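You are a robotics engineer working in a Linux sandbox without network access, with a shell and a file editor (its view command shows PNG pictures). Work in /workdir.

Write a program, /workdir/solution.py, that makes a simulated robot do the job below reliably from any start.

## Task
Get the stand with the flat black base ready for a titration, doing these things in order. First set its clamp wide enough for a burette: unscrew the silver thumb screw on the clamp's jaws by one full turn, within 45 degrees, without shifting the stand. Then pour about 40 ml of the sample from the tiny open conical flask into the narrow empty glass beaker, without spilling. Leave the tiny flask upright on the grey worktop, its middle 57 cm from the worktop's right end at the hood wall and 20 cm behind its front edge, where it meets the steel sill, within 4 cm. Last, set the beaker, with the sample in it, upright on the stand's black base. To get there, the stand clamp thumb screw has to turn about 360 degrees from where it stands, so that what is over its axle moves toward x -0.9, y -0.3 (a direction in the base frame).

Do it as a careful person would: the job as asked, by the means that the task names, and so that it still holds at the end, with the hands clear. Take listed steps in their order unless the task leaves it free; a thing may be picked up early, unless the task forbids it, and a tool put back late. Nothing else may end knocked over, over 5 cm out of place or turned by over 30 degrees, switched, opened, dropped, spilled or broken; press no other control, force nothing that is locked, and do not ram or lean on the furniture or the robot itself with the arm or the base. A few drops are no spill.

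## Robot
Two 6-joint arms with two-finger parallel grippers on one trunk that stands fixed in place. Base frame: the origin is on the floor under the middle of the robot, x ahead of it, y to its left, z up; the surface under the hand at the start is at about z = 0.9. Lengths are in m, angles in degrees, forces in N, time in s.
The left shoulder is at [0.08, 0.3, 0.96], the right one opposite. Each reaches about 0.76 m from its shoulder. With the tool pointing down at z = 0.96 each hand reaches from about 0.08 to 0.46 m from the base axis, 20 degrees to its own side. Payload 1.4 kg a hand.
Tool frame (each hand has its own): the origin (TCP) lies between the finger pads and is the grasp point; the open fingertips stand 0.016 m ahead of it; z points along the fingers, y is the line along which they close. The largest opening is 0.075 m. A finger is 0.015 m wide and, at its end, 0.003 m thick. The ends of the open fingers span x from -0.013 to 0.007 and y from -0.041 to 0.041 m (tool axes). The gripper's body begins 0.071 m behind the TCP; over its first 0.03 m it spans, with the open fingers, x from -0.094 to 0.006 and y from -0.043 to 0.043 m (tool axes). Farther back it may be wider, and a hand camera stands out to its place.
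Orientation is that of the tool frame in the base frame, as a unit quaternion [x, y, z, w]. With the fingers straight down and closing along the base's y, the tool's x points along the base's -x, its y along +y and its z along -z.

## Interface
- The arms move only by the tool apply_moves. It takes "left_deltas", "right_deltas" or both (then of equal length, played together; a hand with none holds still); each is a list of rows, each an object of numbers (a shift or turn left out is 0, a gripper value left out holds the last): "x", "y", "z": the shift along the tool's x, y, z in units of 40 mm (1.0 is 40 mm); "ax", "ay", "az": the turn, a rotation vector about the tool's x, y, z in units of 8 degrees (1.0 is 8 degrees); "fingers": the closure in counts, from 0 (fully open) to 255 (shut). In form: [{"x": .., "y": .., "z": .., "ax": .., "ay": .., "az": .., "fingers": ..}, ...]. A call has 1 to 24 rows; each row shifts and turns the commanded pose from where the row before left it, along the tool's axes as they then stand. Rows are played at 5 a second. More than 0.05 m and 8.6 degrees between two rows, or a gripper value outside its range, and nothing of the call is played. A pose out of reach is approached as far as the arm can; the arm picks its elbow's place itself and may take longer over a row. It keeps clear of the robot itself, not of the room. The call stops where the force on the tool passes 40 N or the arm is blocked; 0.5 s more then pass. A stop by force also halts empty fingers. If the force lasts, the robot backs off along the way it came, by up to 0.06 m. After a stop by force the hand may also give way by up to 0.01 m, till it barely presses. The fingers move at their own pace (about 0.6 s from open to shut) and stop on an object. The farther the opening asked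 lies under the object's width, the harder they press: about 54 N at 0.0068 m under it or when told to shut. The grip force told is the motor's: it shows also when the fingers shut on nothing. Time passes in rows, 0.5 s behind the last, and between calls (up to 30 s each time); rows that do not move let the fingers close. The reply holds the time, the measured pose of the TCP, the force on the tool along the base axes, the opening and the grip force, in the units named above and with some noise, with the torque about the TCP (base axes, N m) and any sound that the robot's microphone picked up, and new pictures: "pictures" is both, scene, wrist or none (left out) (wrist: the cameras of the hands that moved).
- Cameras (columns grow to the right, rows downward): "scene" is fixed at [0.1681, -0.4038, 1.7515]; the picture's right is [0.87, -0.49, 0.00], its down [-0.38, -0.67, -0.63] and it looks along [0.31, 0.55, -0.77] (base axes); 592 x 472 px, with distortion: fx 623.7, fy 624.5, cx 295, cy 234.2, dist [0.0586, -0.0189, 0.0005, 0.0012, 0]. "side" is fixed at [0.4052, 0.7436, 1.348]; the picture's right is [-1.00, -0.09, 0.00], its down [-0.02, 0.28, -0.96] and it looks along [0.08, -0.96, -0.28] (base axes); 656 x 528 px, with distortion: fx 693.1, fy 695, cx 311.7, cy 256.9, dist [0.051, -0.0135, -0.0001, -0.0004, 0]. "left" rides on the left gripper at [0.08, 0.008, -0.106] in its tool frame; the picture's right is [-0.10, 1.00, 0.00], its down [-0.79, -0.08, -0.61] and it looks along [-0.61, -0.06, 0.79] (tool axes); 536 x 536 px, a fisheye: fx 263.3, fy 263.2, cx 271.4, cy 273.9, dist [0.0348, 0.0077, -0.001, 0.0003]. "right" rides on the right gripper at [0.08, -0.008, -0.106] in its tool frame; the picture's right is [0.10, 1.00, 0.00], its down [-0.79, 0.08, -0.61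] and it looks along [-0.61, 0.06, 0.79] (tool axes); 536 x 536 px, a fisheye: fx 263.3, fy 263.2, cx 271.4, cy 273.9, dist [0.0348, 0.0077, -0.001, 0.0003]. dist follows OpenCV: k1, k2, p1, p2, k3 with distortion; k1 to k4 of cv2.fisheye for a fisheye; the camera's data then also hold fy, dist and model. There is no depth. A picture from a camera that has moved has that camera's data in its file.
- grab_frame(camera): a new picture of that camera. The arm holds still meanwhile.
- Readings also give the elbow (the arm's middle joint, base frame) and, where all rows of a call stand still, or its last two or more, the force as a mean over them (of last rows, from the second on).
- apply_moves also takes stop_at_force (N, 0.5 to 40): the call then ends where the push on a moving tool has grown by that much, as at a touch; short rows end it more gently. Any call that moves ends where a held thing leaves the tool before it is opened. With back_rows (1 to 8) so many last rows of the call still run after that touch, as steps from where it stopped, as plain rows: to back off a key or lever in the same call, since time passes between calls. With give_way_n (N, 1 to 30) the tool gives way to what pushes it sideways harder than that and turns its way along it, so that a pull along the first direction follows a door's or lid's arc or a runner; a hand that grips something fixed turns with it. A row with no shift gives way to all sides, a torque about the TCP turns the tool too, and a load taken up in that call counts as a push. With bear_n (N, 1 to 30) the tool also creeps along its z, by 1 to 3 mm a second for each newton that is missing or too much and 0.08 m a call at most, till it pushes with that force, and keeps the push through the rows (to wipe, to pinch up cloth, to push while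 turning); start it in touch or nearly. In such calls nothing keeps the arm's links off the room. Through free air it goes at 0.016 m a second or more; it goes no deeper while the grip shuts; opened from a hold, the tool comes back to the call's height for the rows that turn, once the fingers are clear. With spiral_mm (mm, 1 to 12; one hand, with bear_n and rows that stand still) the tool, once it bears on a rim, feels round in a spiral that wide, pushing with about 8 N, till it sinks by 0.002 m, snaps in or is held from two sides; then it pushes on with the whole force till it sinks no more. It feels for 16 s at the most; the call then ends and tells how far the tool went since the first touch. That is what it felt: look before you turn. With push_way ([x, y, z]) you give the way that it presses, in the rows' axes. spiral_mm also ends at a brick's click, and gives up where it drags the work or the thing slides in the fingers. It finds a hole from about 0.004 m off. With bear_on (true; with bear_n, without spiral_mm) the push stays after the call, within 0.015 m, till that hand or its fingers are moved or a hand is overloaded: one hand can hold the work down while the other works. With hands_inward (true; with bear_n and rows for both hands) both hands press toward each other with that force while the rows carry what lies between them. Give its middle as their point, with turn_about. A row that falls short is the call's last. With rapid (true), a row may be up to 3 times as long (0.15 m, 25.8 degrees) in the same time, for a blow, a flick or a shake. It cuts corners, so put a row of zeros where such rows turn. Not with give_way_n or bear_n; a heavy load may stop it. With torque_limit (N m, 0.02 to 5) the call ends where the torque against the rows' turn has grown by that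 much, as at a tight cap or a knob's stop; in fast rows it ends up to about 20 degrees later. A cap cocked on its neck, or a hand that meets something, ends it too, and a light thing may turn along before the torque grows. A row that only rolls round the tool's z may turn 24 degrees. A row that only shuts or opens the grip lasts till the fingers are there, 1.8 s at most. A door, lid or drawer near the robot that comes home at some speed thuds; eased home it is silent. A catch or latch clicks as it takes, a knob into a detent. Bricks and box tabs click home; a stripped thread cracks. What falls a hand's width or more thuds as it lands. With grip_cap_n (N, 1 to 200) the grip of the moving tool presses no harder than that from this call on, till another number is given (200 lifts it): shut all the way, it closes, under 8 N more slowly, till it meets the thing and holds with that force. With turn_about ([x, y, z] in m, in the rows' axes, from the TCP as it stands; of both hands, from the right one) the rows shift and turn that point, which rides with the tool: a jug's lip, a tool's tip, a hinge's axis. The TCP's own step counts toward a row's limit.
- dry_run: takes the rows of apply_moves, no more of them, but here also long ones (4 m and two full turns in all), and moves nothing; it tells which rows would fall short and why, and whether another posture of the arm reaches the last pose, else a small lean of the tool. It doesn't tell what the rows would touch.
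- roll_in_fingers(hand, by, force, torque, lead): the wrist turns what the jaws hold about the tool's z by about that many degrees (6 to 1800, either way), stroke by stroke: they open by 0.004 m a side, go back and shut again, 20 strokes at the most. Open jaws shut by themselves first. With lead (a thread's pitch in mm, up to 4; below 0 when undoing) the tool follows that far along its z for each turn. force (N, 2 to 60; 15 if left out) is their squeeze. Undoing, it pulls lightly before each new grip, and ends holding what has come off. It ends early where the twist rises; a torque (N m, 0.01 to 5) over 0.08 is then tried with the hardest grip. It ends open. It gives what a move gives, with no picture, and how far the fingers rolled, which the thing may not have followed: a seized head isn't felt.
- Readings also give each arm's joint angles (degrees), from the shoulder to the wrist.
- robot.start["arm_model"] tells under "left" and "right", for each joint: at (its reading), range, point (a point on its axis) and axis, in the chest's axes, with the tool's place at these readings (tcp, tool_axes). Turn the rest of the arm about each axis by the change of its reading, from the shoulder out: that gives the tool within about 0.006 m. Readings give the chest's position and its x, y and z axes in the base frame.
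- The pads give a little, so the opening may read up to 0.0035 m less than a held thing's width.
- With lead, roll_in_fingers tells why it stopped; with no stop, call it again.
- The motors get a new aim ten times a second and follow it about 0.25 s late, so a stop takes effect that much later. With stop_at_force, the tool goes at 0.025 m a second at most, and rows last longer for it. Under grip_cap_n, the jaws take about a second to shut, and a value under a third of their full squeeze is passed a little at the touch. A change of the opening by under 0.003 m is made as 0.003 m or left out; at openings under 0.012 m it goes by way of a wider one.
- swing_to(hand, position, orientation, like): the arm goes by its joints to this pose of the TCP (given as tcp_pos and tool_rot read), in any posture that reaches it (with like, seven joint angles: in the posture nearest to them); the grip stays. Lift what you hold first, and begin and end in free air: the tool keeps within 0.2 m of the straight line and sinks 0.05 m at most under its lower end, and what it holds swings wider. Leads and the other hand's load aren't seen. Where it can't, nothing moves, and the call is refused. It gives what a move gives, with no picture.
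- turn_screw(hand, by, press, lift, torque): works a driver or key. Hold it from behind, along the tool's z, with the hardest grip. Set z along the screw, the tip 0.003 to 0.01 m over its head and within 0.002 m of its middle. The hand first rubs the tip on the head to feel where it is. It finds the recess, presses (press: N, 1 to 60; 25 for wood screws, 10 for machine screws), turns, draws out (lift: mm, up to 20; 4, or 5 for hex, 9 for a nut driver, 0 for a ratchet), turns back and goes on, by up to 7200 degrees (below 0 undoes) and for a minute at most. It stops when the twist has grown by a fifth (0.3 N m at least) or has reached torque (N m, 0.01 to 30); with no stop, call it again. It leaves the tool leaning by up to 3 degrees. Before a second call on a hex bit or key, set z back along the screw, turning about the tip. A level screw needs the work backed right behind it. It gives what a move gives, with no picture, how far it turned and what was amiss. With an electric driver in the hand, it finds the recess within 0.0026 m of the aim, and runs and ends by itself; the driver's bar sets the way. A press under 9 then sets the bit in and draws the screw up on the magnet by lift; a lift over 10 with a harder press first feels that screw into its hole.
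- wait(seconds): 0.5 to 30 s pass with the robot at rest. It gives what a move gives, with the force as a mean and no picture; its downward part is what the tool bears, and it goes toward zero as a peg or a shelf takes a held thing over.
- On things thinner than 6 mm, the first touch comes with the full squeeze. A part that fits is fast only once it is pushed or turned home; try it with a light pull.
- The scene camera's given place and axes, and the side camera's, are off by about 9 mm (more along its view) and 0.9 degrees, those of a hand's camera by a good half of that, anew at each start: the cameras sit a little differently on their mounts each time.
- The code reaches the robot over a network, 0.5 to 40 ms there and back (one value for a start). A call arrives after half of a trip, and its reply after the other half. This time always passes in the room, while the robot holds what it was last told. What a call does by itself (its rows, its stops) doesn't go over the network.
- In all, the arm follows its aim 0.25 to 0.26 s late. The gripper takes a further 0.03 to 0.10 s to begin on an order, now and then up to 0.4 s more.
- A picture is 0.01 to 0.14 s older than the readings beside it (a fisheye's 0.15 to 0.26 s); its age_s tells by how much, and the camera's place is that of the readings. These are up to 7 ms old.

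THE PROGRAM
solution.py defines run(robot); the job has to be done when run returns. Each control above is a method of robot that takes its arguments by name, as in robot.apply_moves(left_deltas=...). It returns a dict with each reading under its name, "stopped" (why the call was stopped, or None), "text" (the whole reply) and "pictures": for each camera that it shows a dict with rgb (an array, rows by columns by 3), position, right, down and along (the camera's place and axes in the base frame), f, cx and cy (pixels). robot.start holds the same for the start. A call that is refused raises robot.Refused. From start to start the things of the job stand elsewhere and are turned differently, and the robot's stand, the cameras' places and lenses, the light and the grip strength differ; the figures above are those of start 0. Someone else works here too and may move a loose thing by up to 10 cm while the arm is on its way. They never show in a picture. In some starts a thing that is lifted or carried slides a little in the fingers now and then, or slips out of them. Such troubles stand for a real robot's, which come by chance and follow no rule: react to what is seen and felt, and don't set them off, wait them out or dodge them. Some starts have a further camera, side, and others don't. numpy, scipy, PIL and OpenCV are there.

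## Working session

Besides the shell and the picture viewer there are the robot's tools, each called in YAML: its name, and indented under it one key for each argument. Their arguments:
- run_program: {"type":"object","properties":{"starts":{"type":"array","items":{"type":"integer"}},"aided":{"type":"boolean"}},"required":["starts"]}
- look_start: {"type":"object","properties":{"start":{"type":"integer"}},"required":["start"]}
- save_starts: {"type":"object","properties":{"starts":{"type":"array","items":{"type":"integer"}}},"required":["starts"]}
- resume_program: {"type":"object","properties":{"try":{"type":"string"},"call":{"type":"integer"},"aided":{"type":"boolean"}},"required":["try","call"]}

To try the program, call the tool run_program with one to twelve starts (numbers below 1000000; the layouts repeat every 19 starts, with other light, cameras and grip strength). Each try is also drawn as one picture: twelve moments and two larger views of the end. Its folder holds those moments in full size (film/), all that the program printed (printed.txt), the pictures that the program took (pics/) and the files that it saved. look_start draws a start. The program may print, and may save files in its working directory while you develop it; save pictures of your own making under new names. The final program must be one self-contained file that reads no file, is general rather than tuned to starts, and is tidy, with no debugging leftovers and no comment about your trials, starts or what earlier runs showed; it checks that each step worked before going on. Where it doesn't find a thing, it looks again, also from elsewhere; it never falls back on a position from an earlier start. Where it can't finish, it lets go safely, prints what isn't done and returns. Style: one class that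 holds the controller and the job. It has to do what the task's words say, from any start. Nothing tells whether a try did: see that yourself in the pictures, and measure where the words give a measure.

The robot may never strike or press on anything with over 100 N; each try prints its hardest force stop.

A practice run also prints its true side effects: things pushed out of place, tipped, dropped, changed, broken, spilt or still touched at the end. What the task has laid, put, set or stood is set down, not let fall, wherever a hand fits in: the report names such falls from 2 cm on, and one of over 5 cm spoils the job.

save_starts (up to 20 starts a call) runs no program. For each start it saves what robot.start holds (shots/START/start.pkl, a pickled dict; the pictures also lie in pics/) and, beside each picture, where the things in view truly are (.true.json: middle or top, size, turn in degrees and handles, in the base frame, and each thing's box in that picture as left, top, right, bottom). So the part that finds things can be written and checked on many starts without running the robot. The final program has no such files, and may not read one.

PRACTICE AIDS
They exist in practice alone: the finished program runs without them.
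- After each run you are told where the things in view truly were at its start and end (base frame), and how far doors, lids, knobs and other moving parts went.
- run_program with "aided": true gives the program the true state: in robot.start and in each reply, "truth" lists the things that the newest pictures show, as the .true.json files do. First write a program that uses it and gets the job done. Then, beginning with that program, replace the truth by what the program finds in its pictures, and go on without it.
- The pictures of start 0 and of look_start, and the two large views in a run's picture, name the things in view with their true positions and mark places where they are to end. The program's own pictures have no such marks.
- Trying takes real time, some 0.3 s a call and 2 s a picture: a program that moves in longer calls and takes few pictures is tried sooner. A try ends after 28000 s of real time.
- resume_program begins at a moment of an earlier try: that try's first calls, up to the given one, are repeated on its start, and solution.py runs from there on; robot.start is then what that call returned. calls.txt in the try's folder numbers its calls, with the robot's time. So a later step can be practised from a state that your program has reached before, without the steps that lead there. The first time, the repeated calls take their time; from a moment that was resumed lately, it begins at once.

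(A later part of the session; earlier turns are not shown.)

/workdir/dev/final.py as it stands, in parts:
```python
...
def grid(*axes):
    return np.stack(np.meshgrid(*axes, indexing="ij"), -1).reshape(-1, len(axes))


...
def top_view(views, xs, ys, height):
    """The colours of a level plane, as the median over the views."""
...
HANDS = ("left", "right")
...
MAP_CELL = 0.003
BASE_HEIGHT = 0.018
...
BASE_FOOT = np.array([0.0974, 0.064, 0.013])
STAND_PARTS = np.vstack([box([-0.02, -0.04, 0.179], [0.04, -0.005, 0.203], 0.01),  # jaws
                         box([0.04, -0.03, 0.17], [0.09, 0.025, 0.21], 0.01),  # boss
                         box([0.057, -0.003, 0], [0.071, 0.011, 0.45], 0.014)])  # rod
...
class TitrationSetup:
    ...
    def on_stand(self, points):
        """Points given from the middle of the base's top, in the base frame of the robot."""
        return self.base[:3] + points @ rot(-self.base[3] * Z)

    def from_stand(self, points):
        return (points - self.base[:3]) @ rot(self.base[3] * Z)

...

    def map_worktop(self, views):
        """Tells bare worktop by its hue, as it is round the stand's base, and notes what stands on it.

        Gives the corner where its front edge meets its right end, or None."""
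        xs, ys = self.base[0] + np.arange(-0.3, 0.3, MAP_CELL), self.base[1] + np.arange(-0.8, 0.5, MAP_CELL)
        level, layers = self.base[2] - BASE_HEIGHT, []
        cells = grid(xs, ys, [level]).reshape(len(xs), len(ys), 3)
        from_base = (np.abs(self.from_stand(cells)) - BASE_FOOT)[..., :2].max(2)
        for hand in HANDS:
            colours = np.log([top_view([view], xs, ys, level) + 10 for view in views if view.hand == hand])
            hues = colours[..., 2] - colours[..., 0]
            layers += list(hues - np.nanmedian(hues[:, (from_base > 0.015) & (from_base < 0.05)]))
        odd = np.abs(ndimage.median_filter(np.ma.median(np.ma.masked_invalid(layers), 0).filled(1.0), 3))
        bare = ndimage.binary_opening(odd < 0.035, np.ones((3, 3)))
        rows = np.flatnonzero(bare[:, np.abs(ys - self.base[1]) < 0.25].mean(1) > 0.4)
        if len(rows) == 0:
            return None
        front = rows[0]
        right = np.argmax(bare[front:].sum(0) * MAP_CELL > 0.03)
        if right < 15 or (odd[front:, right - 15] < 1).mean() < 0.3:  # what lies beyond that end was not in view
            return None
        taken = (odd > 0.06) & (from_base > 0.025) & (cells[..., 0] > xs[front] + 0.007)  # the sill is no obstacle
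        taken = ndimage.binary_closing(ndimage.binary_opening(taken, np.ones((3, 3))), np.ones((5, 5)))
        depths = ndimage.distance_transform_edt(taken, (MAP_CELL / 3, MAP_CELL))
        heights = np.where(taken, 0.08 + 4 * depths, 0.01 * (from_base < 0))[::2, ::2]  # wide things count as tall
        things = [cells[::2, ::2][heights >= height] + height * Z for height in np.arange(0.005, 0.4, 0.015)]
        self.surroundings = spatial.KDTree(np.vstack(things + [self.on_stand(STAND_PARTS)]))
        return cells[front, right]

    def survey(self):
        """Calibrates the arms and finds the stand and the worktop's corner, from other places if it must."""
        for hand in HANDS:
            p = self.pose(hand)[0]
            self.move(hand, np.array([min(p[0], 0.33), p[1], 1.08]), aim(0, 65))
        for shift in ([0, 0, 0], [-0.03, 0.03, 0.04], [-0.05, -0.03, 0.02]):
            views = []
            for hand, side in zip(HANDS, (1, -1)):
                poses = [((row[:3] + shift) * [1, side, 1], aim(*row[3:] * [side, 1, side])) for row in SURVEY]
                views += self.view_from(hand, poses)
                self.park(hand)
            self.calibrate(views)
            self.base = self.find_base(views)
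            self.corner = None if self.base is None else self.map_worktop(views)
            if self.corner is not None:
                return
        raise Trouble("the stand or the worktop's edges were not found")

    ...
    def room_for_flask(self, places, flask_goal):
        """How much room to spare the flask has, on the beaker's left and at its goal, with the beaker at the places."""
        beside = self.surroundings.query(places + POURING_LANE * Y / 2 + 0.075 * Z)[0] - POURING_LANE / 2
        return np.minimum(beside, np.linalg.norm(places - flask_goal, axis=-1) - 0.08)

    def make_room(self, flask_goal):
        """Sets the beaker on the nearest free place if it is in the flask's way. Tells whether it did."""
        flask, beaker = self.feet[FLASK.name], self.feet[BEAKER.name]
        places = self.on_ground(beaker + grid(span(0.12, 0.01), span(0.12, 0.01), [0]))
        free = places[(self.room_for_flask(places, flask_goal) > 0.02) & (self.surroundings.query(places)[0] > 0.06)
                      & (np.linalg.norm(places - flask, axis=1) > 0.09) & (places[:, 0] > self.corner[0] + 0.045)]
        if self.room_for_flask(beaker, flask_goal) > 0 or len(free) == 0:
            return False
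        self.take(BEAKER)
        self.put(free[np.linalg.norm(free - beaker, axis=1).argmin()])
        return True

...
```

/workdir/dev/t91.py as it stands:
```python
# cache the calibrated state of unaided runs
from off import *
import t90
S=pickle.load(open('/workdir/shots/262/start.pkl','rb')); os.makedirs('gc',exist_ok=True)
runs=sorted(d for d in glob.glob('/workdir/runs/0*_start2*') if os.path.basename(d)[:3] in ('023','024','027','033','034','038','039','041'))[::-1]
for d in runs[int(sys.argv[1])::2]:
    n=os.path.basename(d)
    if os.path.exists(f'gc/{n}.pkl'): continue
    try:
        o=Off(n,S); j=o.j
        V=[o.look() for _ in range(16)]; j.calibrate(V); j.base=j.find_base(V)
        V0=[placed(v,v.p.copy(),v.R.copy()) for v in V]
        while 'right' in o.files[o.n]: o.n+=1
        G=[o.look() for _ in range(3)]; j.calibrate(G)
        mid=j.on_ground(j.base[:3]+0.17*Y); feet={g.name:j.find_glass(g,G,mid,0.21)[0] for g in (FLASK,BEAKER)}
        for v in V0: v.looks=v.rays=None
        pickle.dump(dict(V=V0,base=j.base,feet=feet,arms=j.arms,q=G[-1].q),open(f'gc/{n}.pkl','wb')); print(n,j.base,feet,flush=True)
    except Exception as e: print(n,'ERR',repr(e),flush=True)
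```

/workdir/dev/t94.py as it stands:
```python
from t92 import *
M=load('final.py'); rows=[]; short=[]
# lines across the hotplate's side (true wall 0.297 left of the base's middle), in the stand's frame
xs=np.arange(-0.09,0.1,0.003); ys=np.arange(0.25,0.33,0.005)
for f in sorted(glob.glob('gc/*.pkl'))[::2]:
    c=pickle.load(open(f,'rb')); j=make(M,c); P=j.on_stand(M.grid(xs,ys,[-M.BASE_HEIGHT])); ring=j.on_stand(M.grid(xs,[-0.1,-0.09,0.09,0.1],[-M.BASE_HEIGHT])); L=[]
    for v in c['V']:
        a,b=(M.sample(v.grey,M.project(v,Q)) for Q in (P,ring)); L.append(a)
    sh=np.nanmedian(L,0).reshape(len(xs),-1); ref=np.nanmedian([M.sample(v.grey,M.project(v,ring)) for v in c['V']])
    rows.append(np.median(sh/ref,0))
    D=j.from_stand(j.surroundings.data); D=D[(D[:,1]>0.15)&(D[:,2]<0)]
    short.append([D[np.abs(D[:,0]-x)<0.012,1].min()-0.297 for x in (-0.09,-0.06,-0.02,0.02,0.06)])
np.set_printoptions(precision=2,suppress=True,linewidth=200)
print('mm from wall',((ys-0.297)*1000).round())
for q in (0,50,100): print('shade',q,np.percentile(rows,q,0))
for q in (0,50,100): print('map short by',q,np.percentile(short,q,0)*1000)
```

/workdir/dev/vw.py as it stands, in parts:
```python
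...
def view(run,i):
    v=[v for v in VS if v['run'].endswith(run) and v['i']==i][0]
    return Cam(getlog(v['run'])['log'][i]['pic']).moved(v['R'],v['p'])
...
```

View /workdir/pics/a.png

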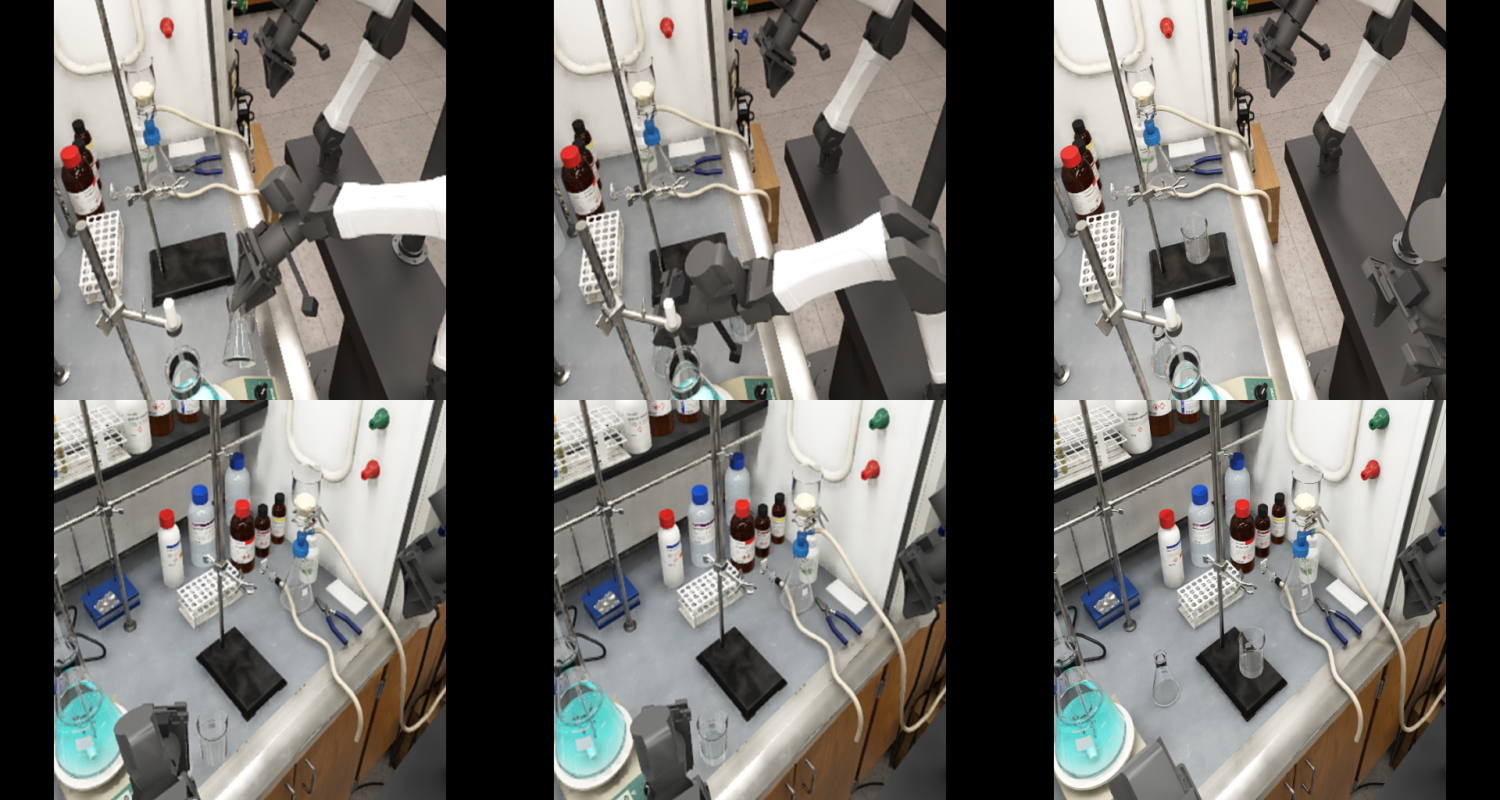

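```bash
cd /workdir/dev; export OMP_NUM_THREADS=1; sed -i "s/0\*_start2\*/0*_start[23][0-9][0-9]/" t91.py; python3 t91.py 0 > g0.txt 2>&1; python3 t91.py 1 >> g0.txt 2>&1; python3 - <<'E'
s=open('final.py').read()
def sub(a,b):
    global s
    assert s.count(a)==1,a; s=s.replace(a,b)
a=s.index('    def map_worktop'); b=s.index('    def survey(self)')
s=s[:a]+'''    def map_worktop(self, views):
        """Tells bare worktop by its hue and shade, as they are round the stand's base, and notes what stands on it.

        Gives the corner where its front edge meets its right end, or None."""
        xs, ys = self.base[0] + np.arange(-0.3, 0.3, MAP_CELL), self.base[1] + np.arange(-0.8, 0.5, MAP_CELL)
        level, layers = self.base[2] - BASE_HEIGHT, []
        cells = grid(xs, ys, [level]).reshape(len(xs), len(ys), 3)
        from_base = (np.abs(self.from_stand(cells)) - BASE_FOOT)[..., :2].max(2)
        for hand in HANDS:
            colours = np.log([top_view([view], xs, ys, level) + 10 for view in views if view.hand == hand])
            looks = np.stack([colours[..., 2] - colours[..., 0], colours.mean(3)], -1)
            layers += list(looks - np.nanmedian(looks[:, (from_base > 0.015) & (from_base < 0.05)], (0, 1)))
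        hue, shade = np.moveaxis(np.ma.median(np.ma.masked_invalid(layers), 0).filled(1.0), 2, 0)
        odd = np.abs(ndimage.median_filter(hue, 3))
        bare = ndimage.binary_opening(odd < 0.035, np.ones((3, 3)))
        rows = np.flatnonzero(bare[:, np.abs(ys - self.base[1]) < 0.25].mean(1) > 0.4)
        if len(rows) == 0:
            return None
        front = rows[0]
        right = np.argmax(bare[front:].sum(0) * MAP_CELL > 0.03)
        if right < 15 or (odd[front:, right - 15] < 1).mean() < 0.3:  # what lies beyond that end was not in view
            return None
        inside = (from_base > 0.025) & (cells[..., 0] > xs[front] + 0.007)  # the sill is no obstacle
        taken, dark = (ndimage.binary_opening(part & inside, np.ones((3, 3))) for part in (odd > 0.06, shade < -0.3))
        taken = ndimage.binary_closing(taken, np.ones((5, 5)))
        depths = ndimage.distance_transform_edt(taken, (MAP_CELL / 3, MAP_CELL))  # wide things count as tall
        heights = np.select([taken, dark, from_base < 0], [0.08 + 4 * depths, 0.07, 0.01])[::2, ::2]
        things = [cells[::2, ::2][heights >= height] + height * Z for height in np.arange(0.005, 0.4, 0.015)]
        self.surroundings = spatial.KDTree(np.vstack(things + [self.on_stand(STAND_PARTS)]))
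        return cells[front, right]

'''+s[b:]
sub('+ 0.075 * Z)[0] - POURING','+ 0.06 * Z)[0] - POURING')
sub('''flask_goal) > 0.02) & (self.surroundings.query(places)[0] > 0.06)''','''flask_goal) > 0.012) & (self.surroundings.query(places)[0] > 0.05)''')
open('final.py','w').write(s)
E
sed -i 's/0\.297/0.276/g' t92.py t94.py; sed -i 's/\[::2\]:/[::1]:/; s/D\[:,1\]>0.15/D[:,1]>0.1/' t94.py; awk 'length>120' final.py; python3 -W ignore t94.py | tail -3
```

```text
map short by 0 [-13.59 -13.49 -14.   -14.12 -10.16]
map short by 50 [-4.68 -7.81 -2.8   4.3  -3.12]
map short by 100 [ 1.98 10.16 16.06 16.56 10.66]
```

```bash
cd /workdir/dev; ls; diff v23/final41.py final.py; wc -l final.py; cat t92.py
```

```text
__pycache__
b.sh
base.py
bm.py
build.sh
c.py
c1.out
cache.py
cap.out
cap.py
capf.py
caps.py
clamp.pkl
cmp.py
dose.py
dry.py
e1.py
e2.py
e3.py
e5.py
e6.py
e7.py
e8.py
e9.py
err1.py
err2.py
f1.py
f2.py
f3.py
final.py
fm.py
g.py
g0.txt
g1.txt
gauge.py
gc
groups.pkl
h.py
harness.py
inj.py
inj2.py
j.py
jr.py
k.py
ld.py
lib.py
m.py
m_look.py
map.pkl
mk.py
mont.py
mounts.pkl
o2.txt
off.py
old
p0.txt
p1.txt
places.pkl
reach.py
rp.py
s.py
sfm.py
sfm1.pkl
sfm2.pkl
sfm2.py
sfm3.py
sm.py
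ss.py
sum.py
surr_008_start6.pkl
surr_012.pkl
surr_014.pkl
surr_016.pkl
sv.py
t10.py
t100.py
t101.py
t102.py
t103.py
t104.py
t105.py
t106.py
t11.py
t12.py
t13.py
t14.py
t15.py
t16.py
t17.py
t18.py
t19.py
t20.py
t21.py
t22.py
t23.py
t24.py
t25.py
t26.py
t27.py
t28.py
t29.py
t30.py
t31.py
t32.py
t33.py
t34.py
t35.py
t36.py
t37.py
t38.py
t39.py
t40.py
t41.py
t42.py
t43.py
t44.py
t45.py
t46.py
t47.py
t48.py
t49.pkl
t49.py
t5.py
t50.py
t51.py
t52.pkl
t52.py
t53.py
t54.py
t55.py
t56.py
t57.py
t58.py
t59.py
t6.py
t60.py
t61.py
t62.py
t63.py
t64.py
t65.py
t66.py
t67.py
t68.py
t69.py
t7.py
t70.py
t71.py
t72.py
t73.py
t74.py
t75.pkl
t75.py
t76.py
t77.py
t78.py
t79.py
t8.py
t80.py
t81.py
t9.py
t90.py
t91.py
t92.py
t93.py
t94.py
t95.py
t96.py
t97.py
t98.py
t99.py
tp.py
v.py
v23
views.pkl
vw.py
w0.py
w1.pkl
w1.py
w2.pkl
wc
wm.py
wrap.py
325a326
> POURING_LANE = 0.135  # the free width that the flask needs from the beaker's middle to its left
730c731
<         """Tells bare worktop by its hue, as it is round the stand's base, and notes what stands on it.
---
>         """Tells bare worktop by its hue and shade, as they are round the stand's base, and notes what stands on it.
739,741c740,743
<             hues = colours[..., 2] - colours[..., 0]
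<             layers += list(hues - np.nanmedian(hues[:, (from_base > 0.015) & (from_base < 0.05)]))
<         odd = np.abs(ndimage.median_filter(np.ma.median(np.ma.masked_invalid(layers), 0).filled(1.0), 3))
---
>             looks = np.stack([colours[..., 2] - colours[..., 0], colours.mean(3)], -1)
>             layers += list(looks - np.nanmedian(looks[:, (from_base > 0.015) & (from_base < 0.05)], (0, 1)))
>         hue, shade = np.moveaxis(np.ma.median(np.ma.masked_invalid(layers), 0).filled(1.0), 2, 0)
>         odd = np.abs(ndimage.median_filter(hue, 3))
750,753c752,756
<         taken = (odd > 0.06) & (from_base > 0.025) & (cells[..., 0] > xs[front] + 0.007)  # the sill is no obstacle
<         taken = ndimage.binary_closing(ndimage.binary_opening(taken, np.ones((3, 3))), np.ones((5, 5)))
<         depths = ndimage.distance_transform_edt(taken, (MAP_CELL / 3, MAP_CELL))
<         heights = np.where(taken, 0.08 + 4 * depths, 0.01 * (from_base < 0))[::2, ::2]  # wide things count as tall
---
>         inside = (from_base > 0.025) & (cells[..., 0] > xs[front] + 0.007)  # the sill is no obstacle
>         taken, dark = (ndimage.binary_opening(part & inside, np.ones((3, 3))) for part in (odd > 0.06, shade < -0.3))
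>         taken = ndimage.binary_closing(taken, np.ones((5, 5)))
>         depths = ndimage.distance_transform_edt(taken, (MAP_CELL / 3, MAP_CELL))  # wide things count as tall
>         heights = np.select([taken, dark, from_base < 0], [0.08 + 4 * depths, 0.07, 0.01])[::2, ::2]
1188a1192,1208
>     def room_for_flask(self, places, flask_goal):
>         """How much room to spare the flask has, on the beaker's left and at its goal, with the beaker at the places."""
>         beside = self.surroundings.query(places + POURING_LANE * Y / 2 + 0.06 * Z)[0] - POURING_LANE / 2
>         return np.minimum(beside, np.linalg.norm(places - flask_goal, axis=-1) - 0.08)
> 
>     def make_room(self, flask_goal):
>         """Sets the beaker on the nearest free place if it is in the flask's way. Tells whether it did."""
>         flask, beaker = self.feet[FLASK.name], self.feet[BEAKER.name]
>         places = self.on_ground(beaker + grid(span(0.12, 0.01), span(0.12, 0.01), [0]))
>         free = places[(self.room_for_flask(places, flask_goal) > 0.012) & (self.surroundings.query(places)[0] > 0.05)
>                       & (np.linalg.norm(places - flask, axis=1) > 0.09) & (places[:, 0] > self.corner[0] + 0.045)]
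>         if self.room_for_flask(beaker, flask_goal) > 0 or len(free) == 0:
>             return False
>         self.take(BEAKER)
>         self.put(free[np.linalg.norm(free - beaker, axis=1).argmin()])
>         return True
> 
1251c1271
<     def next_step(self, spare_place):
---
>     def next_step(self):
1259,1261c1279
<             if np.linalg.norm(beaker - flask_goal) < 0.08:
<                 self.take(BEAKER)
<                 self.put(spare_place)
---
>             if self.make_room(flask_goal):
1281d1298
<         spare_place = self.on_ground(self.feet[BEAKER.name])
1285c1302
<                 if self.next_step(spare_place):
---
>                 if self.next_step():
1324 final.py
# kinematic replay of the glassware plans on cached states: the gap of each chosen way
import sys,glob,pickle,os,importlib,numpy as np,importlib.util
from types import SimpleNamespace as NS
def load(path):
    sp=importlib.util.spec_from_file_location('M',path); M=importlib.util.module_from_spec(sp); sp.loader.exec_module(M); return M
S=pickle.load(open('/workdir/shots/262/start.pkl','rb'))
def make(M,c):
    class Sim(M.TitrationSetup):
        def read_joints(s,h): return s.q
        def exact_joints(s,h): return s.q
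        def follow(s,h,poses,**o):
            for p,R in poses[::3]+poses[-1:]:
                s.q=s.motor_angles(h,p,R,s.q); parts=[M.HAND_BULK]+s.finger_parts(s.held.width if s.held else 0.06)
                if s.held: parts+=[s.hold+(M.circle(r,np.arange(24)*np.pi/12)[0]+z*M.Z)@M.aim(0,s.held.pitch) for r,z in s.held.profile]
                P=s.from_stand(p+np.vstack(parts)@R.T); top=np.interp(P[:,0],[-0.107,-0.055],[0.02,0.085])
                s.true=min(s.true,np.linalg.norm(np.maximum([-0.107-P[:,0],P[:,0]-0.14,0.276-P[:,1],P[:,2]-top],0),axis=0).min())
            return True
        def set_opening(s,*a,**k): pass
        def grip(s,*a,**k): pass
        def check_grip(s): pass
        def check_glasses(s): pass
        def call(s,*a,**k): pass
        def read_beaker(s): return 40.0 if s.tilt>80 or s.poured>0 else 0.0
        def set_down(s): s.feet[s.held.name]=s.on_ground(s.held_place()[0])
        def roomiest(s,choices,way_of,cost_of,opening,apart_from=None):
            ch=super().roomiest(choices,way_of,cost_of,opening,apart_from)
            s.log.append(f'{1000*s.clearances(way_of(ch),opening,apart_from).min():3.0f}'); s.choice.append(ch); return ch
    j=Sim(NS(start=S)); j.arms=c['arms']; j.q=c['q']; j.base=c['base']; j.feet=dict(c['feet']); j.log=[]; j.true=1; j.choice=[]; j.calibrated=True
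    j.corner=j.map_worktop(c['V']); return j
def job(M,j):
    try:
        b=j.feet['beaker']
        if hasattr(j,'make_room') and j.make_room(j.corner+M.FLASK_FROM_CORNER): j.log.append('moved%s'%((j.feet['beaker']-b)[:2]*1000).round())
        j.take(M.FLASK); j.pour(); j.put(j.corner+M.FLASK_FROM_CORNER); j.take(M.BEAKER); j.put(j.on_stand(M.BEAKER_ON_BASE))
    except M.Trouble as t: j.log.append(str(t))
if __name__=='__main__':
    M=load(sys.argv[1]); only=[int(a) for a in sys.argv[2:]]
    fs=sorted(glob.glob('gc/*.pkl'),key=lambda f:(int(f[-7:-4])%19,f[-7:-4]))
    for f in fs:
        if only and int(f[-7:-4])%19 not in only: continue
        j=make(M,pickle.load(open(f,'rb'))); job(M,j); print('%2d'%(int(f[-7:-4])%19),f[-7:-4],'wall %2.0f |'%(1000*j.true),' '.join(j.log),flush=True)
```

```bash
cd /workdir/dev; export OMP_NUM_THREADS=1; (python3 t92.py final.py 0 1 2 3 4 5 6 7 8 > p0.txt 2>&1 &) ; timeout 560 python3 t92.py final.py 9 10 11 12 13 14 15 16 17 18 > p1.txt 2>&1; sleep 5; cat p0.txt p1.txt
```

```text
 0 209 wall 20 |  21  22  21  16  39  20
 0 228 wall 28 |  25  25  24  17  40  20
 0 247 wall 29 |  25  26  24  17  40  20
 0 266 wall 26 |  22  22  21  17  40  20
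 1 210 wall 24 |  24  27  24  18  40  20
 1 248 wall 26 |  23  22  22  18  40  20
 1 267 wall 26 |  24  23  23  18  40  20
 2 211 wall 17 |  23  33  24  19  37  21
 2 249 wall 18 |  24  32  24  19  37  21
 2 268 wall 15 |  21  35  23  19  38  21
 2 287 wall 16 |  20  33  24  19  36  21
 3 212 wall  3 |  20  34  24  18  36  20
 3 250 wall  0 |  20  34  24  18  35  20
 3 269 wall  0 |  19  35  24  18  35  20
 4 213 wall 18 |  22  26  22  21  36  20
 4 251 wall 18 |  22  27  23  21  37  20
 4 270 wall 17 |  19  28  21  18  34  21
 4 289 wall 17 |  20  26  22  20  35  20
 5 214 wall 21 |  15  26 moved[ 10. -20.]  20  33  22  20  32  20
 5 252 wall 22 |  15  26 moved[ 10. -20.]  22  34  23  21  32  20
 5 271 wall 21 |  15  27 moved[ 10. -20.]  20  34  23  22  32  20
 6 215 wall  1 |  40  34 moved[ 20. -30.]  17  35  15  19  32  20
 6 253 wall  0 |  40  38 moved[ 10. -30.]  17  36  14  18  35  20
 6 272 wall  0 |  40  34 moved[ 20. -30.]  15  31  14  18  33  20
 6 291 wall  0 |  40  34 moved[ 20. -30.]  19  34  14  19  32  20
 7 235 wall  9 |  22  25  19  19  40  20
 7 254 wall 10 |  21  26  19  18  40  20
 7 292 wall 10 |  21  30  19  16  38  20
 8 217 wall 15 |  19  31  19  19  37  20
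 8 236 wall 14 |  19  31  18  19  39  20
 8 255 wall 13 |  17  29  18  19  39  20
 8 293 wall  9 |  16  32  19  19  38  20
 9 218 wall 26 |  24  27  21  18  39  20
 9 237 wall 27 |  25  28  23  18  40  20
 9 256 wall 26 |  26  32  24  18  39  20
10 200 wall 24 |  26  37  24  25  35  20
10 219 wall 22 |  23  37  24  23  34  20
10 238 wall 23 |  25  36  24  24  33  20
10 257 wall 22 |  25  37  24  24  35  20
11 201 wall 22 |  25  36  24  19  36  21
11 220 wall 24 |  27  35  24  23  35  21
11 239 wall 22 |  24  37  24  19  37  21
11 258 wall 22 |  24  36  24  20  37  21
11 277 wall 22 |  27  36  24  20  36  21
12 202 wall 21 |  23  26  22  17  39  20
12 221 wall 22 |  19  27  22  18  38  20
12 240 wall 21 |  22  25  21  18  38  20
12 259 wall 21 |  23  25  22  18  40  20
13 203 wall 20 |  23  29  22  25  40  20
13 222 wall 20 |  23  24  24  17  40  20
13 241 wall 20 |  21  22  22  19  40  20
13 260 wall 20 |  23  29  22  23  40  20
13 298 wall 20 |  22  24  22  20  40  20
14 204 wall 14 |  20  19  22  12  40  19
14 223 wall 13 |  16  20  24  21  40  19
14 242 wall 18 |  15  22  24  20  40  19
14 261 wall 14 |  20  22  24  23  40  19
14 280 wall 13 |  18  20  24  21  40  19
15 205 wall  1 |  40  35 moved[ 20. -40.]  21  32  21  21  33  21
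15 224 wall  3 |  40  34 moved[ 20. -40.]  23  36  24  22  33  21
15 243 wall  3 |  40  35 moved[ 20. -40.]  22  36  23  18  33  21
15 262 wall  2 |  40  35 moved[ 20. -40.]  22  36  23  19  33  21
15 281 wall  3 |  40  35 moved[ 20. -40.]  22  36  23  18  33  21
15 300 wall  2 |  40  35 moved[ 20. -40.]  21  35  22  19  33  21
16 206 wall  9 |  19  31  21  18  32  20
16 244 wall 17 |  20  29  20  20  35  20
16 263 wall 11 |  20  30  20  18  33  20
17 226 wall 10 |  19  27  20  22  40  20
17 264 wall  8 |  18  27  16  17  39  20
17 283 wall 12 |  19  27  21  18  39  20
18 208 wall 26 |  23  27  24  20  35  20
18 227 wall 25 |  25  28  24  20  36  20
18 246 wall 25 |  23  34  24  23  34  20
18 265 wall 24 |  23  28  24  20  36  20
18 284 wall 24 |  25  28  24  21  34  20
```

```bash
cd /workdir/dev; sed -n 1,420p final.py
```

```text
"""Gets the retort stand ready for a titration: opens its clamp, pours the sample and sets out the glassware.

The joint readings are some degrees off, so the hand cameras first calibrate both arms from overlapping pictures.
Everything else is found by fitting outlines of known size to those cameras' pictures. The right hand turns the
thumb screw, and the left hand handles the glassware. Lengths are in m and angles in degrees, unless noted.
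"""
import copy
from types import SimpleNamespace as Record

import cv2
import numpy as np
from scipy import ndimage, optimize, spatial
from scipy.spatial.transform import Rotation

X, Y, Z = np.eye(3)


# ---- Geometry

def unit(v):
    v = np.asarray(v, float)
    return v / np.maximum(np.linalg.norm(v, axis=-1, keepdims=True), 1e-12)


def rot(vector):
    """The rotation matrix of a rotation vector (rad)."""
    return cv2.Rodrigues(np.asarray(vector, float))[0]


def rotvec(matrix):
    return Rotation.from_matrix(matrix).as_rotvec()


def turn(axis, degrees):
    return rot(np.asarray(axis, float) * np.radians(degrees))


def nearest_half_turn(angle, near):
    """The angle, give or take half turns, that lies closest to near."""
    return angle + 180 * round((near - angle) / 180)


def aim(yaw, pitch, roll=0.0):
    """Tool axes for fingers that point along yaw and dip by pitch; unrolled, the camera hangs below."""
    return turn(Z, yaw) @ turn(Y, pitch + 90) @ turn(Z, roll)


def grid(*axes):
    return np.stack(np.meshgrid(*axes, indexing="ij"), -1).reshape(-1, len(axes))


def span(reach, step):
    count = round(reach / step)
    return np.arange(-count, count + 1) * step


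def box(low, high, step):
    """Points, at most step apart, that fill a box."""
    return grid(*[np.linspace(a, b, 1 + int(np.ceil((b - a) / step))) for a, b in zip(low, high)])


def circle(radius, angles):
    """Points and directions on a level circle round the origin, at these angles (rad)."""
    outward = np.column_stack([np.cos(angles), np.sin(angles), 0 * angles])
    return radius * outward, np.cross(Z, outward)


def along_line(corners, step):
    """Points and directions, about step apart, on the straight pieces between the corners."""
    points, ways = [], []
    for a, b in zip(corners[:-1], corners[1:]):
        count = max(1, round(np.linalg.norm(b - a) / step))
        points.append(a + np.outer((np.arange(count) + 0.5) / count, b - a))
        ways.append(np.tile(unit(b - a), (count, 1)))
    return np.vstack(points), np.vstack(ways)


def joined(outlines):
    return tuple(np.vstack(part) for part in zip(*outlines))


def box_outline(middle, size, axes, eye):
    """Points and directions on the silhouette of a box with these half sizes along its axes, from the eye."""
    edges = []
    for along, across in enumerate(([1, 2], [2, 0], [0, 1])):
        for signs in grid([1, -1], [1, -1]):
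            faces = axes[:, across] * signs
            if ((eye - middle) @ faces).prod() < 0:
                ends = middle + faces @ size[across] + np.outer([-0.9, 0.9], size[along] * axes[:, along])
                edges.append(along_line(ends, 0.0016))
    return joined(edges)


def bar_outline(ends, radius, eye):
    """Points and directions on the silhouette of a round bar, from the eye."""
    points, ways = along_line(ends, 0.003)
    aside = radius * unit(np.cross(ways, eye - points))
    return joined([(points + aside, ways), (points - aside, ways)])


def eased(seconds):
    """Shares of a way, one to a row, that start and end gently."""
    count = max(1, int(np.ceil(5 * seconds)))
    return (1 - np.cos(np.pi * np.arange(1, count + 1) / count)) / 2


def between(first, last, shares):
    """Poses on the straight way from one pose to another."""
    (p0, R0), (p1, R1) = first, last
    return [(p0 + share * (p1 - p0), R0 @ rot(share * rotvec(R0.T @ R1))) for share in shares]


# ---- Pictures of the hands' fisheye cameras

def make_view(picture):
    axes = np.column_stack([picture["right"], picture["down"], picture["along"]])
    rgb = np.asarray(picture["rgb"])
    return Record(rgb=rgb, grey=rgb.astype(np.float32).mean(2),
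                  p=np.array(picture["position"], float), R=Rotation.from_matrix(axes).as_matrix(),
                  f=np.array([picture["f"], picture["fy"]]), c=np.array([picture["cx"], picture["cy"]]),
                  lens=[*picture["dist"][3::-1], 1])


def placed(view, p, R):
    """The same picture, taken to be from another pose."""
    other = copy.copy(view)
    other.p, other.R = p, R
    return other


def project(view, points):
    local = (np.asarray(points, float) - view.p) @ view.R
    radius = np.hypot(local[..., 0], local[..., 1]) + 1e-12
    angle = np.arctan2(radius, local[..., 2])
    return local[..., :2] * (angle * np.polyval(view.lens, angle ** 2) / radius)[..., None] * view.f + view.c


def bearings(view, pixels):
    """Unit rays through the pixels, in the camera's axes."""
    flat = (np.asarray(pixels, float) - view.c) / view.f
    angle = radius = np.linalg.norm(flat, axis=-1, keepdims=True)
    for _ in range(10):
        angle = radius / np.polyval(view.lens, angle ** 2)
    return np.concatenate([unit(flat) * np.sin(angle), np.cos(angle)], -1)


def sample(image, pixels, outside=np.nan):
    return ndimage.map_coordinates(image, [pixels[..., 1], pixels[..., 0]], order=1, cval=outside)


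def trace(view, points, ways):
    """Pixels of an outline and its normals there, which point to the right of the way it runs."""
    pixels = project(view, points)
    ahead = unit(project(view, points + 1e-4 * ways) - pixels)
    return pixels, np.stack([-ahead[..., 1], ahead[..., 0]], -1)


def step_across(image, pixels, normals, half=1.0):
    """How much brighter the image is on the normals' side; zero where it is unknown."""
    return np.nan_to_num(sample(image, pixels + half * normals) - sample(image, pixels - half * normals))


def snap_to_edges(image, pixels, normals, reach):
    """The strongest step within reach along each normal: its pixel and its height."""
    offsets = span(reach, 0.25)
    steps = step_across(image, pixels[:, None] + offsets[:, None] * normals[:, None], normals[:, None])
    steps = ndimage.gaussian_filter1d(steps, 2.0, axis=1, mode="nearest")
    best = steps.argmax(1)
    inner = (best > 0) & (best < len(offsets) - 1)
    return pixels + offsets[best, None] * normals, np.maximum(steps.max(1), 0) * inner


def edge_likeness(view, pixels, normals):
    """Between 0 and 1: how clearly the picture has an edge at each pixel, square to its normal."""
    across = step_across(view.grey, pixels, normals)
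    along = step_across(view.grey, pixels, normals[..., ::-1] * [1, -1])
    return across ** 2 / (across ** 2 + 3 * along ** 2 + 15 ** 2)


def outline_scores(view, outline, reach):
    """How well the outline fits the picture, by its shift in half pixels (columns, rows)."""
    offsets, (pixels, normals) = span(reach, 0.5), trace(view, *outline)
    return edge_likeness(view, pixels + grid(offsets, offsets)[:, None], normals).mean(1).reshape(len(offsets), -1)


def lenient(scores, reach, cost):
    """Such scores, stacked, where a fit within reach counts too, at a cost for each square pixel that it lies off."""
    costs = cost * span(reach, 0.5) ** 2
    return ndimage.grey_dilation(scores, structure=-np.add.outer(costs, costs)[None])


def edge_maps(view, blur):
    """How clearly the picture has an edge near each pixel, for each of twelve directions of its normal."""
    down, right = (np.nan_to_num(ndimage.gaussian_filter(view.grey, 0.9, order=order)) for order in ((1, 0), (0, 1)))
    maps = []
    for angle in np.arange(12) * np.pi / 12:
        across, along = right * np.cos(angle) + down * np.sin(angle), down * np.cos(angle) - right * np.sin(angle)
        maps.append(cv2.GaussianBlur(across ** 2 / (across ** 2 + 6 * along ** 2 + 1.5 ** 2), (0, 0), blur))
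    return np.pad(np.array(maps) - np.mean(maps, 0), ((0, 0), (1, 1), (1, 1)))


def top_view(views, xs, ys, height):
    """The colours of a level plane, as the median over the views."""
    points, layers = grid(xs, ys, [height]).reshape(len(xs), len(ys), 3), []
    for view in views:
        pixels = project(view, points)
        colours = np.stack([sample(np.float32(band), pixels) for band in np.moveaxis(view.rgb, 2, 0)], -1)
        layers.append(np.where(np.isnan(sample(view.grey, pixels))[..., None], np.nan, colours))
    return np.ma.median(np.ma.masked_invalid(layers), 0).filled(np.nan)


def describe(view):
    """Adds the rays and the looks of the picture's features to the view."""
    even = cv2.createCLAHE(2, (4, 4)).apply(view.rgb.mean(2).astype(np.uint8))
    finder = cv2.SIFT_create(3000, contrastThreshold=0.015, enable_precise_upscale=True)
    spots, looks = finder.detectAndCompute(even, None)
    view.rays = bearings(view, [spot.pt for spot in spots])
    view.looks = np.sqrt(looks / np.maximum(looks.sum(1, keepdims=True), 1))


def match_features(a, b, gate):
    """Pairs of features that look alike and lie within gate (rad) of each other's epipolar plane."""
    rays_a, rays_b = a.rays @ a.R.T, b.rays @ b.R.T
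    planes = unit(np.cross(b.p - a.p, rays_a)).astype(np.float32)
    likeness = (a.looks @ b.looks.T) * (np.abs(planes @ rays_b.T.astype(np.float32)) < gate)
    i, j = np.arange(len(rays_a)), likeness.argmax(1)
    best, mutual = likeness[i, j], likeness.argmax(0)[j] == i
    likeness[i, j] = 0
    good = mutual & (best > 0.88) & (1 - best < 0.6 * (1 - likeness.max(1)))
    if a.hand == b.hand:  # what keeps its place in the picture is part of the hand
        good &= np.linalg.norm(a.rays - b.rays[j], axis=1) > 0.01
    return np.column_stack([i, j])[good]


# ---- The robot

HANDS = ("left", "right")
JOINTS = [0, 1, 3, 4, 5, 6]  # the readings that belong to moving joints
LIMIT_MARGINS = np.radians(np.column_stack([[0.3, 0.3, 16, 0.3, 0.3, 0.3], [-0.3] * 6]))
JOINT_LAG = np.radians([0.12, 0.6, 0.55, 0.6, 0.22, 0.25])  # from friction
JOINT_GIVE = np.radians([0.5, 0.5, 1.3, 2.2, 6.0, 8.0])  # per N m of a load
LINK_MASSES = [1.2, 0.9, 0.45, 0.4, 0.8]  # kg
# An arm's errors: six joint offsets (rad), six joint compliances (rad per N m), turn and shift of its camera.
ERROR_MEAN = np.r_[np.zeros(6), np.radians([0, 0.04, 0.05, 0.55, 0.55, 0.55]), np.zeros(6)]
ERROR_SPREAD = np.r_[np.radians([1.5] * 6 + [0.01, 0.02, 0.04, 0.15, 0.25, 0.3] + [0.4] * 3), [0.008] * 3]

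# The hand in its tool frame; a finger is given as it stands when shut.
OPEN = 0.075
FINGER_OUTLINE = np.array([[7, 21.5, -49.2], [7, 6.4, -12.9], [5.3, 2.5, 16], [5.3, 0, 16],
                           [-7.7, 0, 16], [-37.2, 0.6, -22]]) / 1000
FINGER_PARTS = (np.array([[6, 0, 16], [6, 3, 16], [-7, 0, 16], [7, 0, -13], [7, 7, -13], [-31, 0, -13]]) / 1000,
                np.array([[7, 0, -13], [7, 7, -13], [-31, 0, -13], [7, 23, -50], [7, 0, -70], [7, 23, -70],
                          [-90, 0, -65]]) / 1000)
GRIPPER_BODY = grid([-0.09, 0.008], [-0.045, 0.045], [-0.056, -0.16])
HAND_BULK = np.vstack([box([-0.094, -0.043, -0.101], [0.006, 0.043, -0.071], 0.035),  # body
                       box([-0.08, -0.03, -0.22], [0.015, 0.03, -0.13], 0.05),  # wrist
                       box([0.068, -0.008, -0.128], [0.1, 0.024, -0.1], 0.04)])  # left camera

# Where the left hand looks from at first, and mirrored the right one: x, y, z, yaw, pitch, roll.
SURVEY = np.array([[0.33, 0.27, 1.12, 0, 55, 0], [0.38, 0.20, 1.20, -15, 25, 35],
                   [0.40, 0.12, 1.16, -30, 35, 70], [0.36, 0.06, 1.12, -45, 45, 0],
                   [0.42, 0.10, 1.10, -25, 60, -20], [0.40, 0.05, 1.20, -15, 35, -60],
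                   [0.36, 0.12, 1.24, -35, 10, -20], [0.30, 0.20, 1.18, -35, 45, 0]])

# ---- The things; the stand's parts are given from the middle of its base's top

WORKTOP = 0.9
MAP_CELL = 0.003
BASE_HEIGHT = 0.018
BASE_TOP = np.array([0.0915, 0.0577, 0.0])  # half length, half width, depth under the top
BASE_FOOT = np.array([0.0974, 0.064, 0.013])
STAND_PARTS = np.vstack([box([-0.02, -0.04, 0.179], [0.04, -0.005, 0.203], 0.01),  # jaws
                         box([0.04, -0.03, 0.17], [0.09, 0.025, 0.21], 0.01),  # boss
                         box([0.057, -0.003, 0], [0.071, 0.011, 0.45], 0.014)])  # rod
WING_ON_STAND = np.array([0.0325, -0.029, 0.193])  # the thumb screw's flat head

# The clamp from the middle of that wing: x toward its jaws, y out along the screw's axle, z up.
WING = np.array([0.0012, 0.0048, 0.0088])  # half sizes as it stands upright
BOSS = np.array([[-40, -18.4, 17.6], [11.4, 10, 7.2]]) / 1000  # middle, half sizes
CLAMP_BARS = np.array([[-42, -18, -40, -42, -18, 6, 4.2],  # both ends and the radius of the rod under the boss,
                       [-43, -19, 30, -43, -19, 55, 4.2],  # the rod over it,
                       [-28, -21.5, 12.2, 5, -22, 1.6, 2.6],  # the clamp's arm
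                       [12, -22.4, 0.4, 44, -18, 0.4, 2.4]]) / 1000  # and its jaws

# A glass: its outside as (radius, height); rings as (radius, height, degrees to either side that show); the edges
# that tell how high it hangs in the fingers, with the lead that a lower fit needs to count as a slide; and its
# grip: the fingers' dip, the height at which they hold, that point in the tool, and the way to it (back, up).
FLASK = Record(name="flask", height=0.105, weight=1.1,
               profile=np.array([[27, 1], [30.7, 5], [32, 11], [31, 17], [11, 84], [11, 99]]) / 1000,
               rings=((0.0118, 0.1025, 180), (0.03, 0.007, 60)),
               hanging=Record(profile=np.array([[31, 17], [21, 50]]) / 1000, lead=0.06,
                              rings=((0.013, 0.105, 80), (0.03, 0.007, 65), (0.0295, 0.004, 70))),
               pitch=25.0, grip_height=0.089, in_tool=np.array([-0.004, 0, 0.006]), way_in=(0.025, 0.045),
               opening=0.06, width=0.025, force=30.0)
BEAKER = Record(name="beaker", height=0.081, weight=1.0,
                profile=np.array([[28.7, 4], [28.7, 76]]) / 1000,
                rings=((0.0318, 0.0815, 180), (0.0283, 0.003, 80)),
                hanging=Record(profile=np.array([[28.7, 4], [28.7, 20]]) / 1000, lead=-0.02,
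                               rings=((0.0318, 0.0815, 180), (0.027, 0.001, 70), (0.0285, 0.003, 70))),
                pitch=30.0, grip_height=0.049, in_tool=np.array([-0.004, 0, 0.004]), way_in=(0.065, 0.012),
                opening=OPEN, width=0.06, force=20.0)
FLASK_LIP = 0.0135  # radius
BEAKER_BORE = 0.0275  # radius
BEAKER_SCALE = np.array([[0.0036, 0.0516], [0, 120]])  # heights and the ml that its marks give

# ---- The job

STEPS = UNSCREW, POUR, PLACE_FLASK, PLACE_BEAKER = (
    "unscrewing the clamp", "pouring the sample", "placing the flask", "placing the beaker")

FULL_TURN = 360.0
SCREW_TOP_MOVES = unit([-0.92, -0.31, 0])
MOST_STROKES = 16
LOWEST_PADS = 30.0  # the pads' angle round the axle at which a stroke starts at the earliest
WIDEST_SWING = 64.0  # up to which a pinch surely swings the wing the short way
SLANT = 40.0  # between the fingers and the screw's axle
WING_IN_TOOL = np.array([-0.004, 0.0, 0.0105])
WING_OPENING = 0.03
WING_SHORT = 0.0175  # an opening a little under the wing's length
WING_FORCE = 12.0  # N

DOSE = 40.0  # ml
# The way of the flask's lip: the tilt, its distance before the beaker's middle and its height.
LIP_WAY = np.array([[0, 0.072, 0.132], [25, 0.04, 0.13], [50, 0.01, 0.118], [75, 0.01, 0.105]])
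DRY_TILT, FIRST_TILT, LAST_TILT = 50.0, 62.0, 108.0
POURING_LANE = 0.135  # the free width that the flask needs from the beaker's middle to its left
CARRY_HEIGHT = 0.024
FLASK_FROM_CORNER = np.array([0.2, 0.57, 0.0])
BEAKER_ON_BASE = np.array([-0.024, -0.016, 0.0])


class Trouble(Exception):
    """A step that did not work."""


class Mishap(Trouble):
    """A glass slipped or was moved, so the step begins anew."""


class TitrationSetup:
    """The controller of both arms and the job. A pose is a place p with axes R, in the base frame."""

    def __init__(self, robot):
        self.robot = robot
        self.reading = dict(robot.start)
        self.arms = {hand: self.model_arm(hand) for hand in HANDS}
        self.views, self.pairs, self.calibrated = [], [], False
        self.base = None  # the middle of the top of the stand's base, and its yaw (rad)
        self.corner = self.surroundings = None
        self.axle = self.wing = self.stroke = None
        self.strays = None  # rows of an angle of the pads and how far off the wing shows when they stand so
        self.deeper = 0.0  # how much farther the fingers go in to get hold of the screw
        self.feet = {}  # where each glass stands, by its name
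        self.least_likeness = 0.15  # for a glass to count as seen at its place
        self.reached_for = self.held = None
        self.hold, self.slid = None, False  # the held glass's foot in the tool frame
        self.poured, self.tilt = 0.0, 0.0
        self.done = set()

    # ---- Arm model

    def model_arm(self, hand):
        model, chest = self.reading["arm_model"][hand], np.array(self.reading["chest position"])
        return Record(home=np.radians(model["at"])[JOINTS], limits=np.radians(model["range"])[JOINTS] + LIMIT_MARGINS,
                      axes=unit(np.array(model["axis"])[JOINTS]), points=np.array(model["point"])[JOINTS] + chest,
                      tcp=np.array(model["tcp"]) + chest,
                      R=Rotation.from_matrix(np.transpose(model["tool_axes"])).as_matrix(),
                      command=self.read_pose(hand), errors=ERROR_MEAN.copy(), allowance=np.zeros(3), load=0.0,
                      mount=None, prior=None, prior_weight=None)

    def read_pose(self, hand):
        return (np.array(self.reading[hand + "_tcp_pos"]),
                Rotation.from_quat(self.reading[hand + "_tool_rot"]).as_matrix())

    def read_joints(self, hand):
        return np.radians(self.reading[hand + "_joint angles"])[JOINTS]

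    def chain(self, hand, q):
        """The tool's place and axes at these joint angles (rad), and a point on each joint's axis with that axis."""
        arm, R, shift, points, axes = self.arms[hand], np.eye(3), np.zeros(3), [], []
        for axis, point, angle in zip(arm.axes, arm.points, q - arm.home):
            points.append(R @ point + shift)
            axes.append(R @ axis)
            R = R @ rot(axis * angle)
            shift = points[-1] - R @ point
        return R @ arm.tcp + shift, R @ arm.R, np.array(points), np.array(axes)

    def joint_step(self, hand, q, p, R, lever, damping):
        """A damped step of the joints toward the pose, and the miss before it; lever weighs turns against shifts."""
        place, axes_now, points, axes = self.chain(hand, q)
        miss = np.r_[p - place, lever * rotvec(R @ axes_now.T)]
        slope = np.vstack([np.cross(axes, place - points).T, lever * axes.T])
        return np.linalg.solve(slope.T @ slope + damping * np.eye(6), slope.T @ miss), np.linalg.norm(miss)

    def solve_joints(self, hand, p, R, q, shift=0.0):
        limits = self.arms[hand].limits.T + shift + np.radians([[-2], [2]])
        for _ in range(60):
            step, miss = self.joint_step(hand, q, p, R, 0.2, 1e-4)
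            if miss < 2e-5:
                return q
            q = np.clip(q + step * min(1, 0.4 / np.abs(step).max()), *limits)
        raise Trouble(f"the {hand} hand does not reach {np.round(p, 3)}")

    def exact_joints(self, hand):
        """Joint angles refined by the finer reading of the tool's pose."""
        q = self.read_joints(hand)
        return q + self.joint_step(hand, q, *self.read_pose(hand), 0.1, 0.03)[0]

    def gravity_torques(self, hand, q):
        p, R, points, axes = self.chain(hand, q)
        centres = np.vstack([(points[1:4] + points[2:5]) / 2, points[4], p + R @ [-0.044, 0, -0.11]])
        weights = np.outer(LINK_MASSES, -9.81 * Z)
        return np.array([axes[j] @ np.cross(centres - points[j], weights)[max(j - 1, 0):].sum(0) for j in range(6)])

    def bend(self, hand, q):
        """By how much the links stand off the angles that the motors read."""
        errors = self.arms[hand].errors
        return errors[:6] + errors[6:12] * self.gravity_torques(hand, q)

    def droop(self, hand, q):
```

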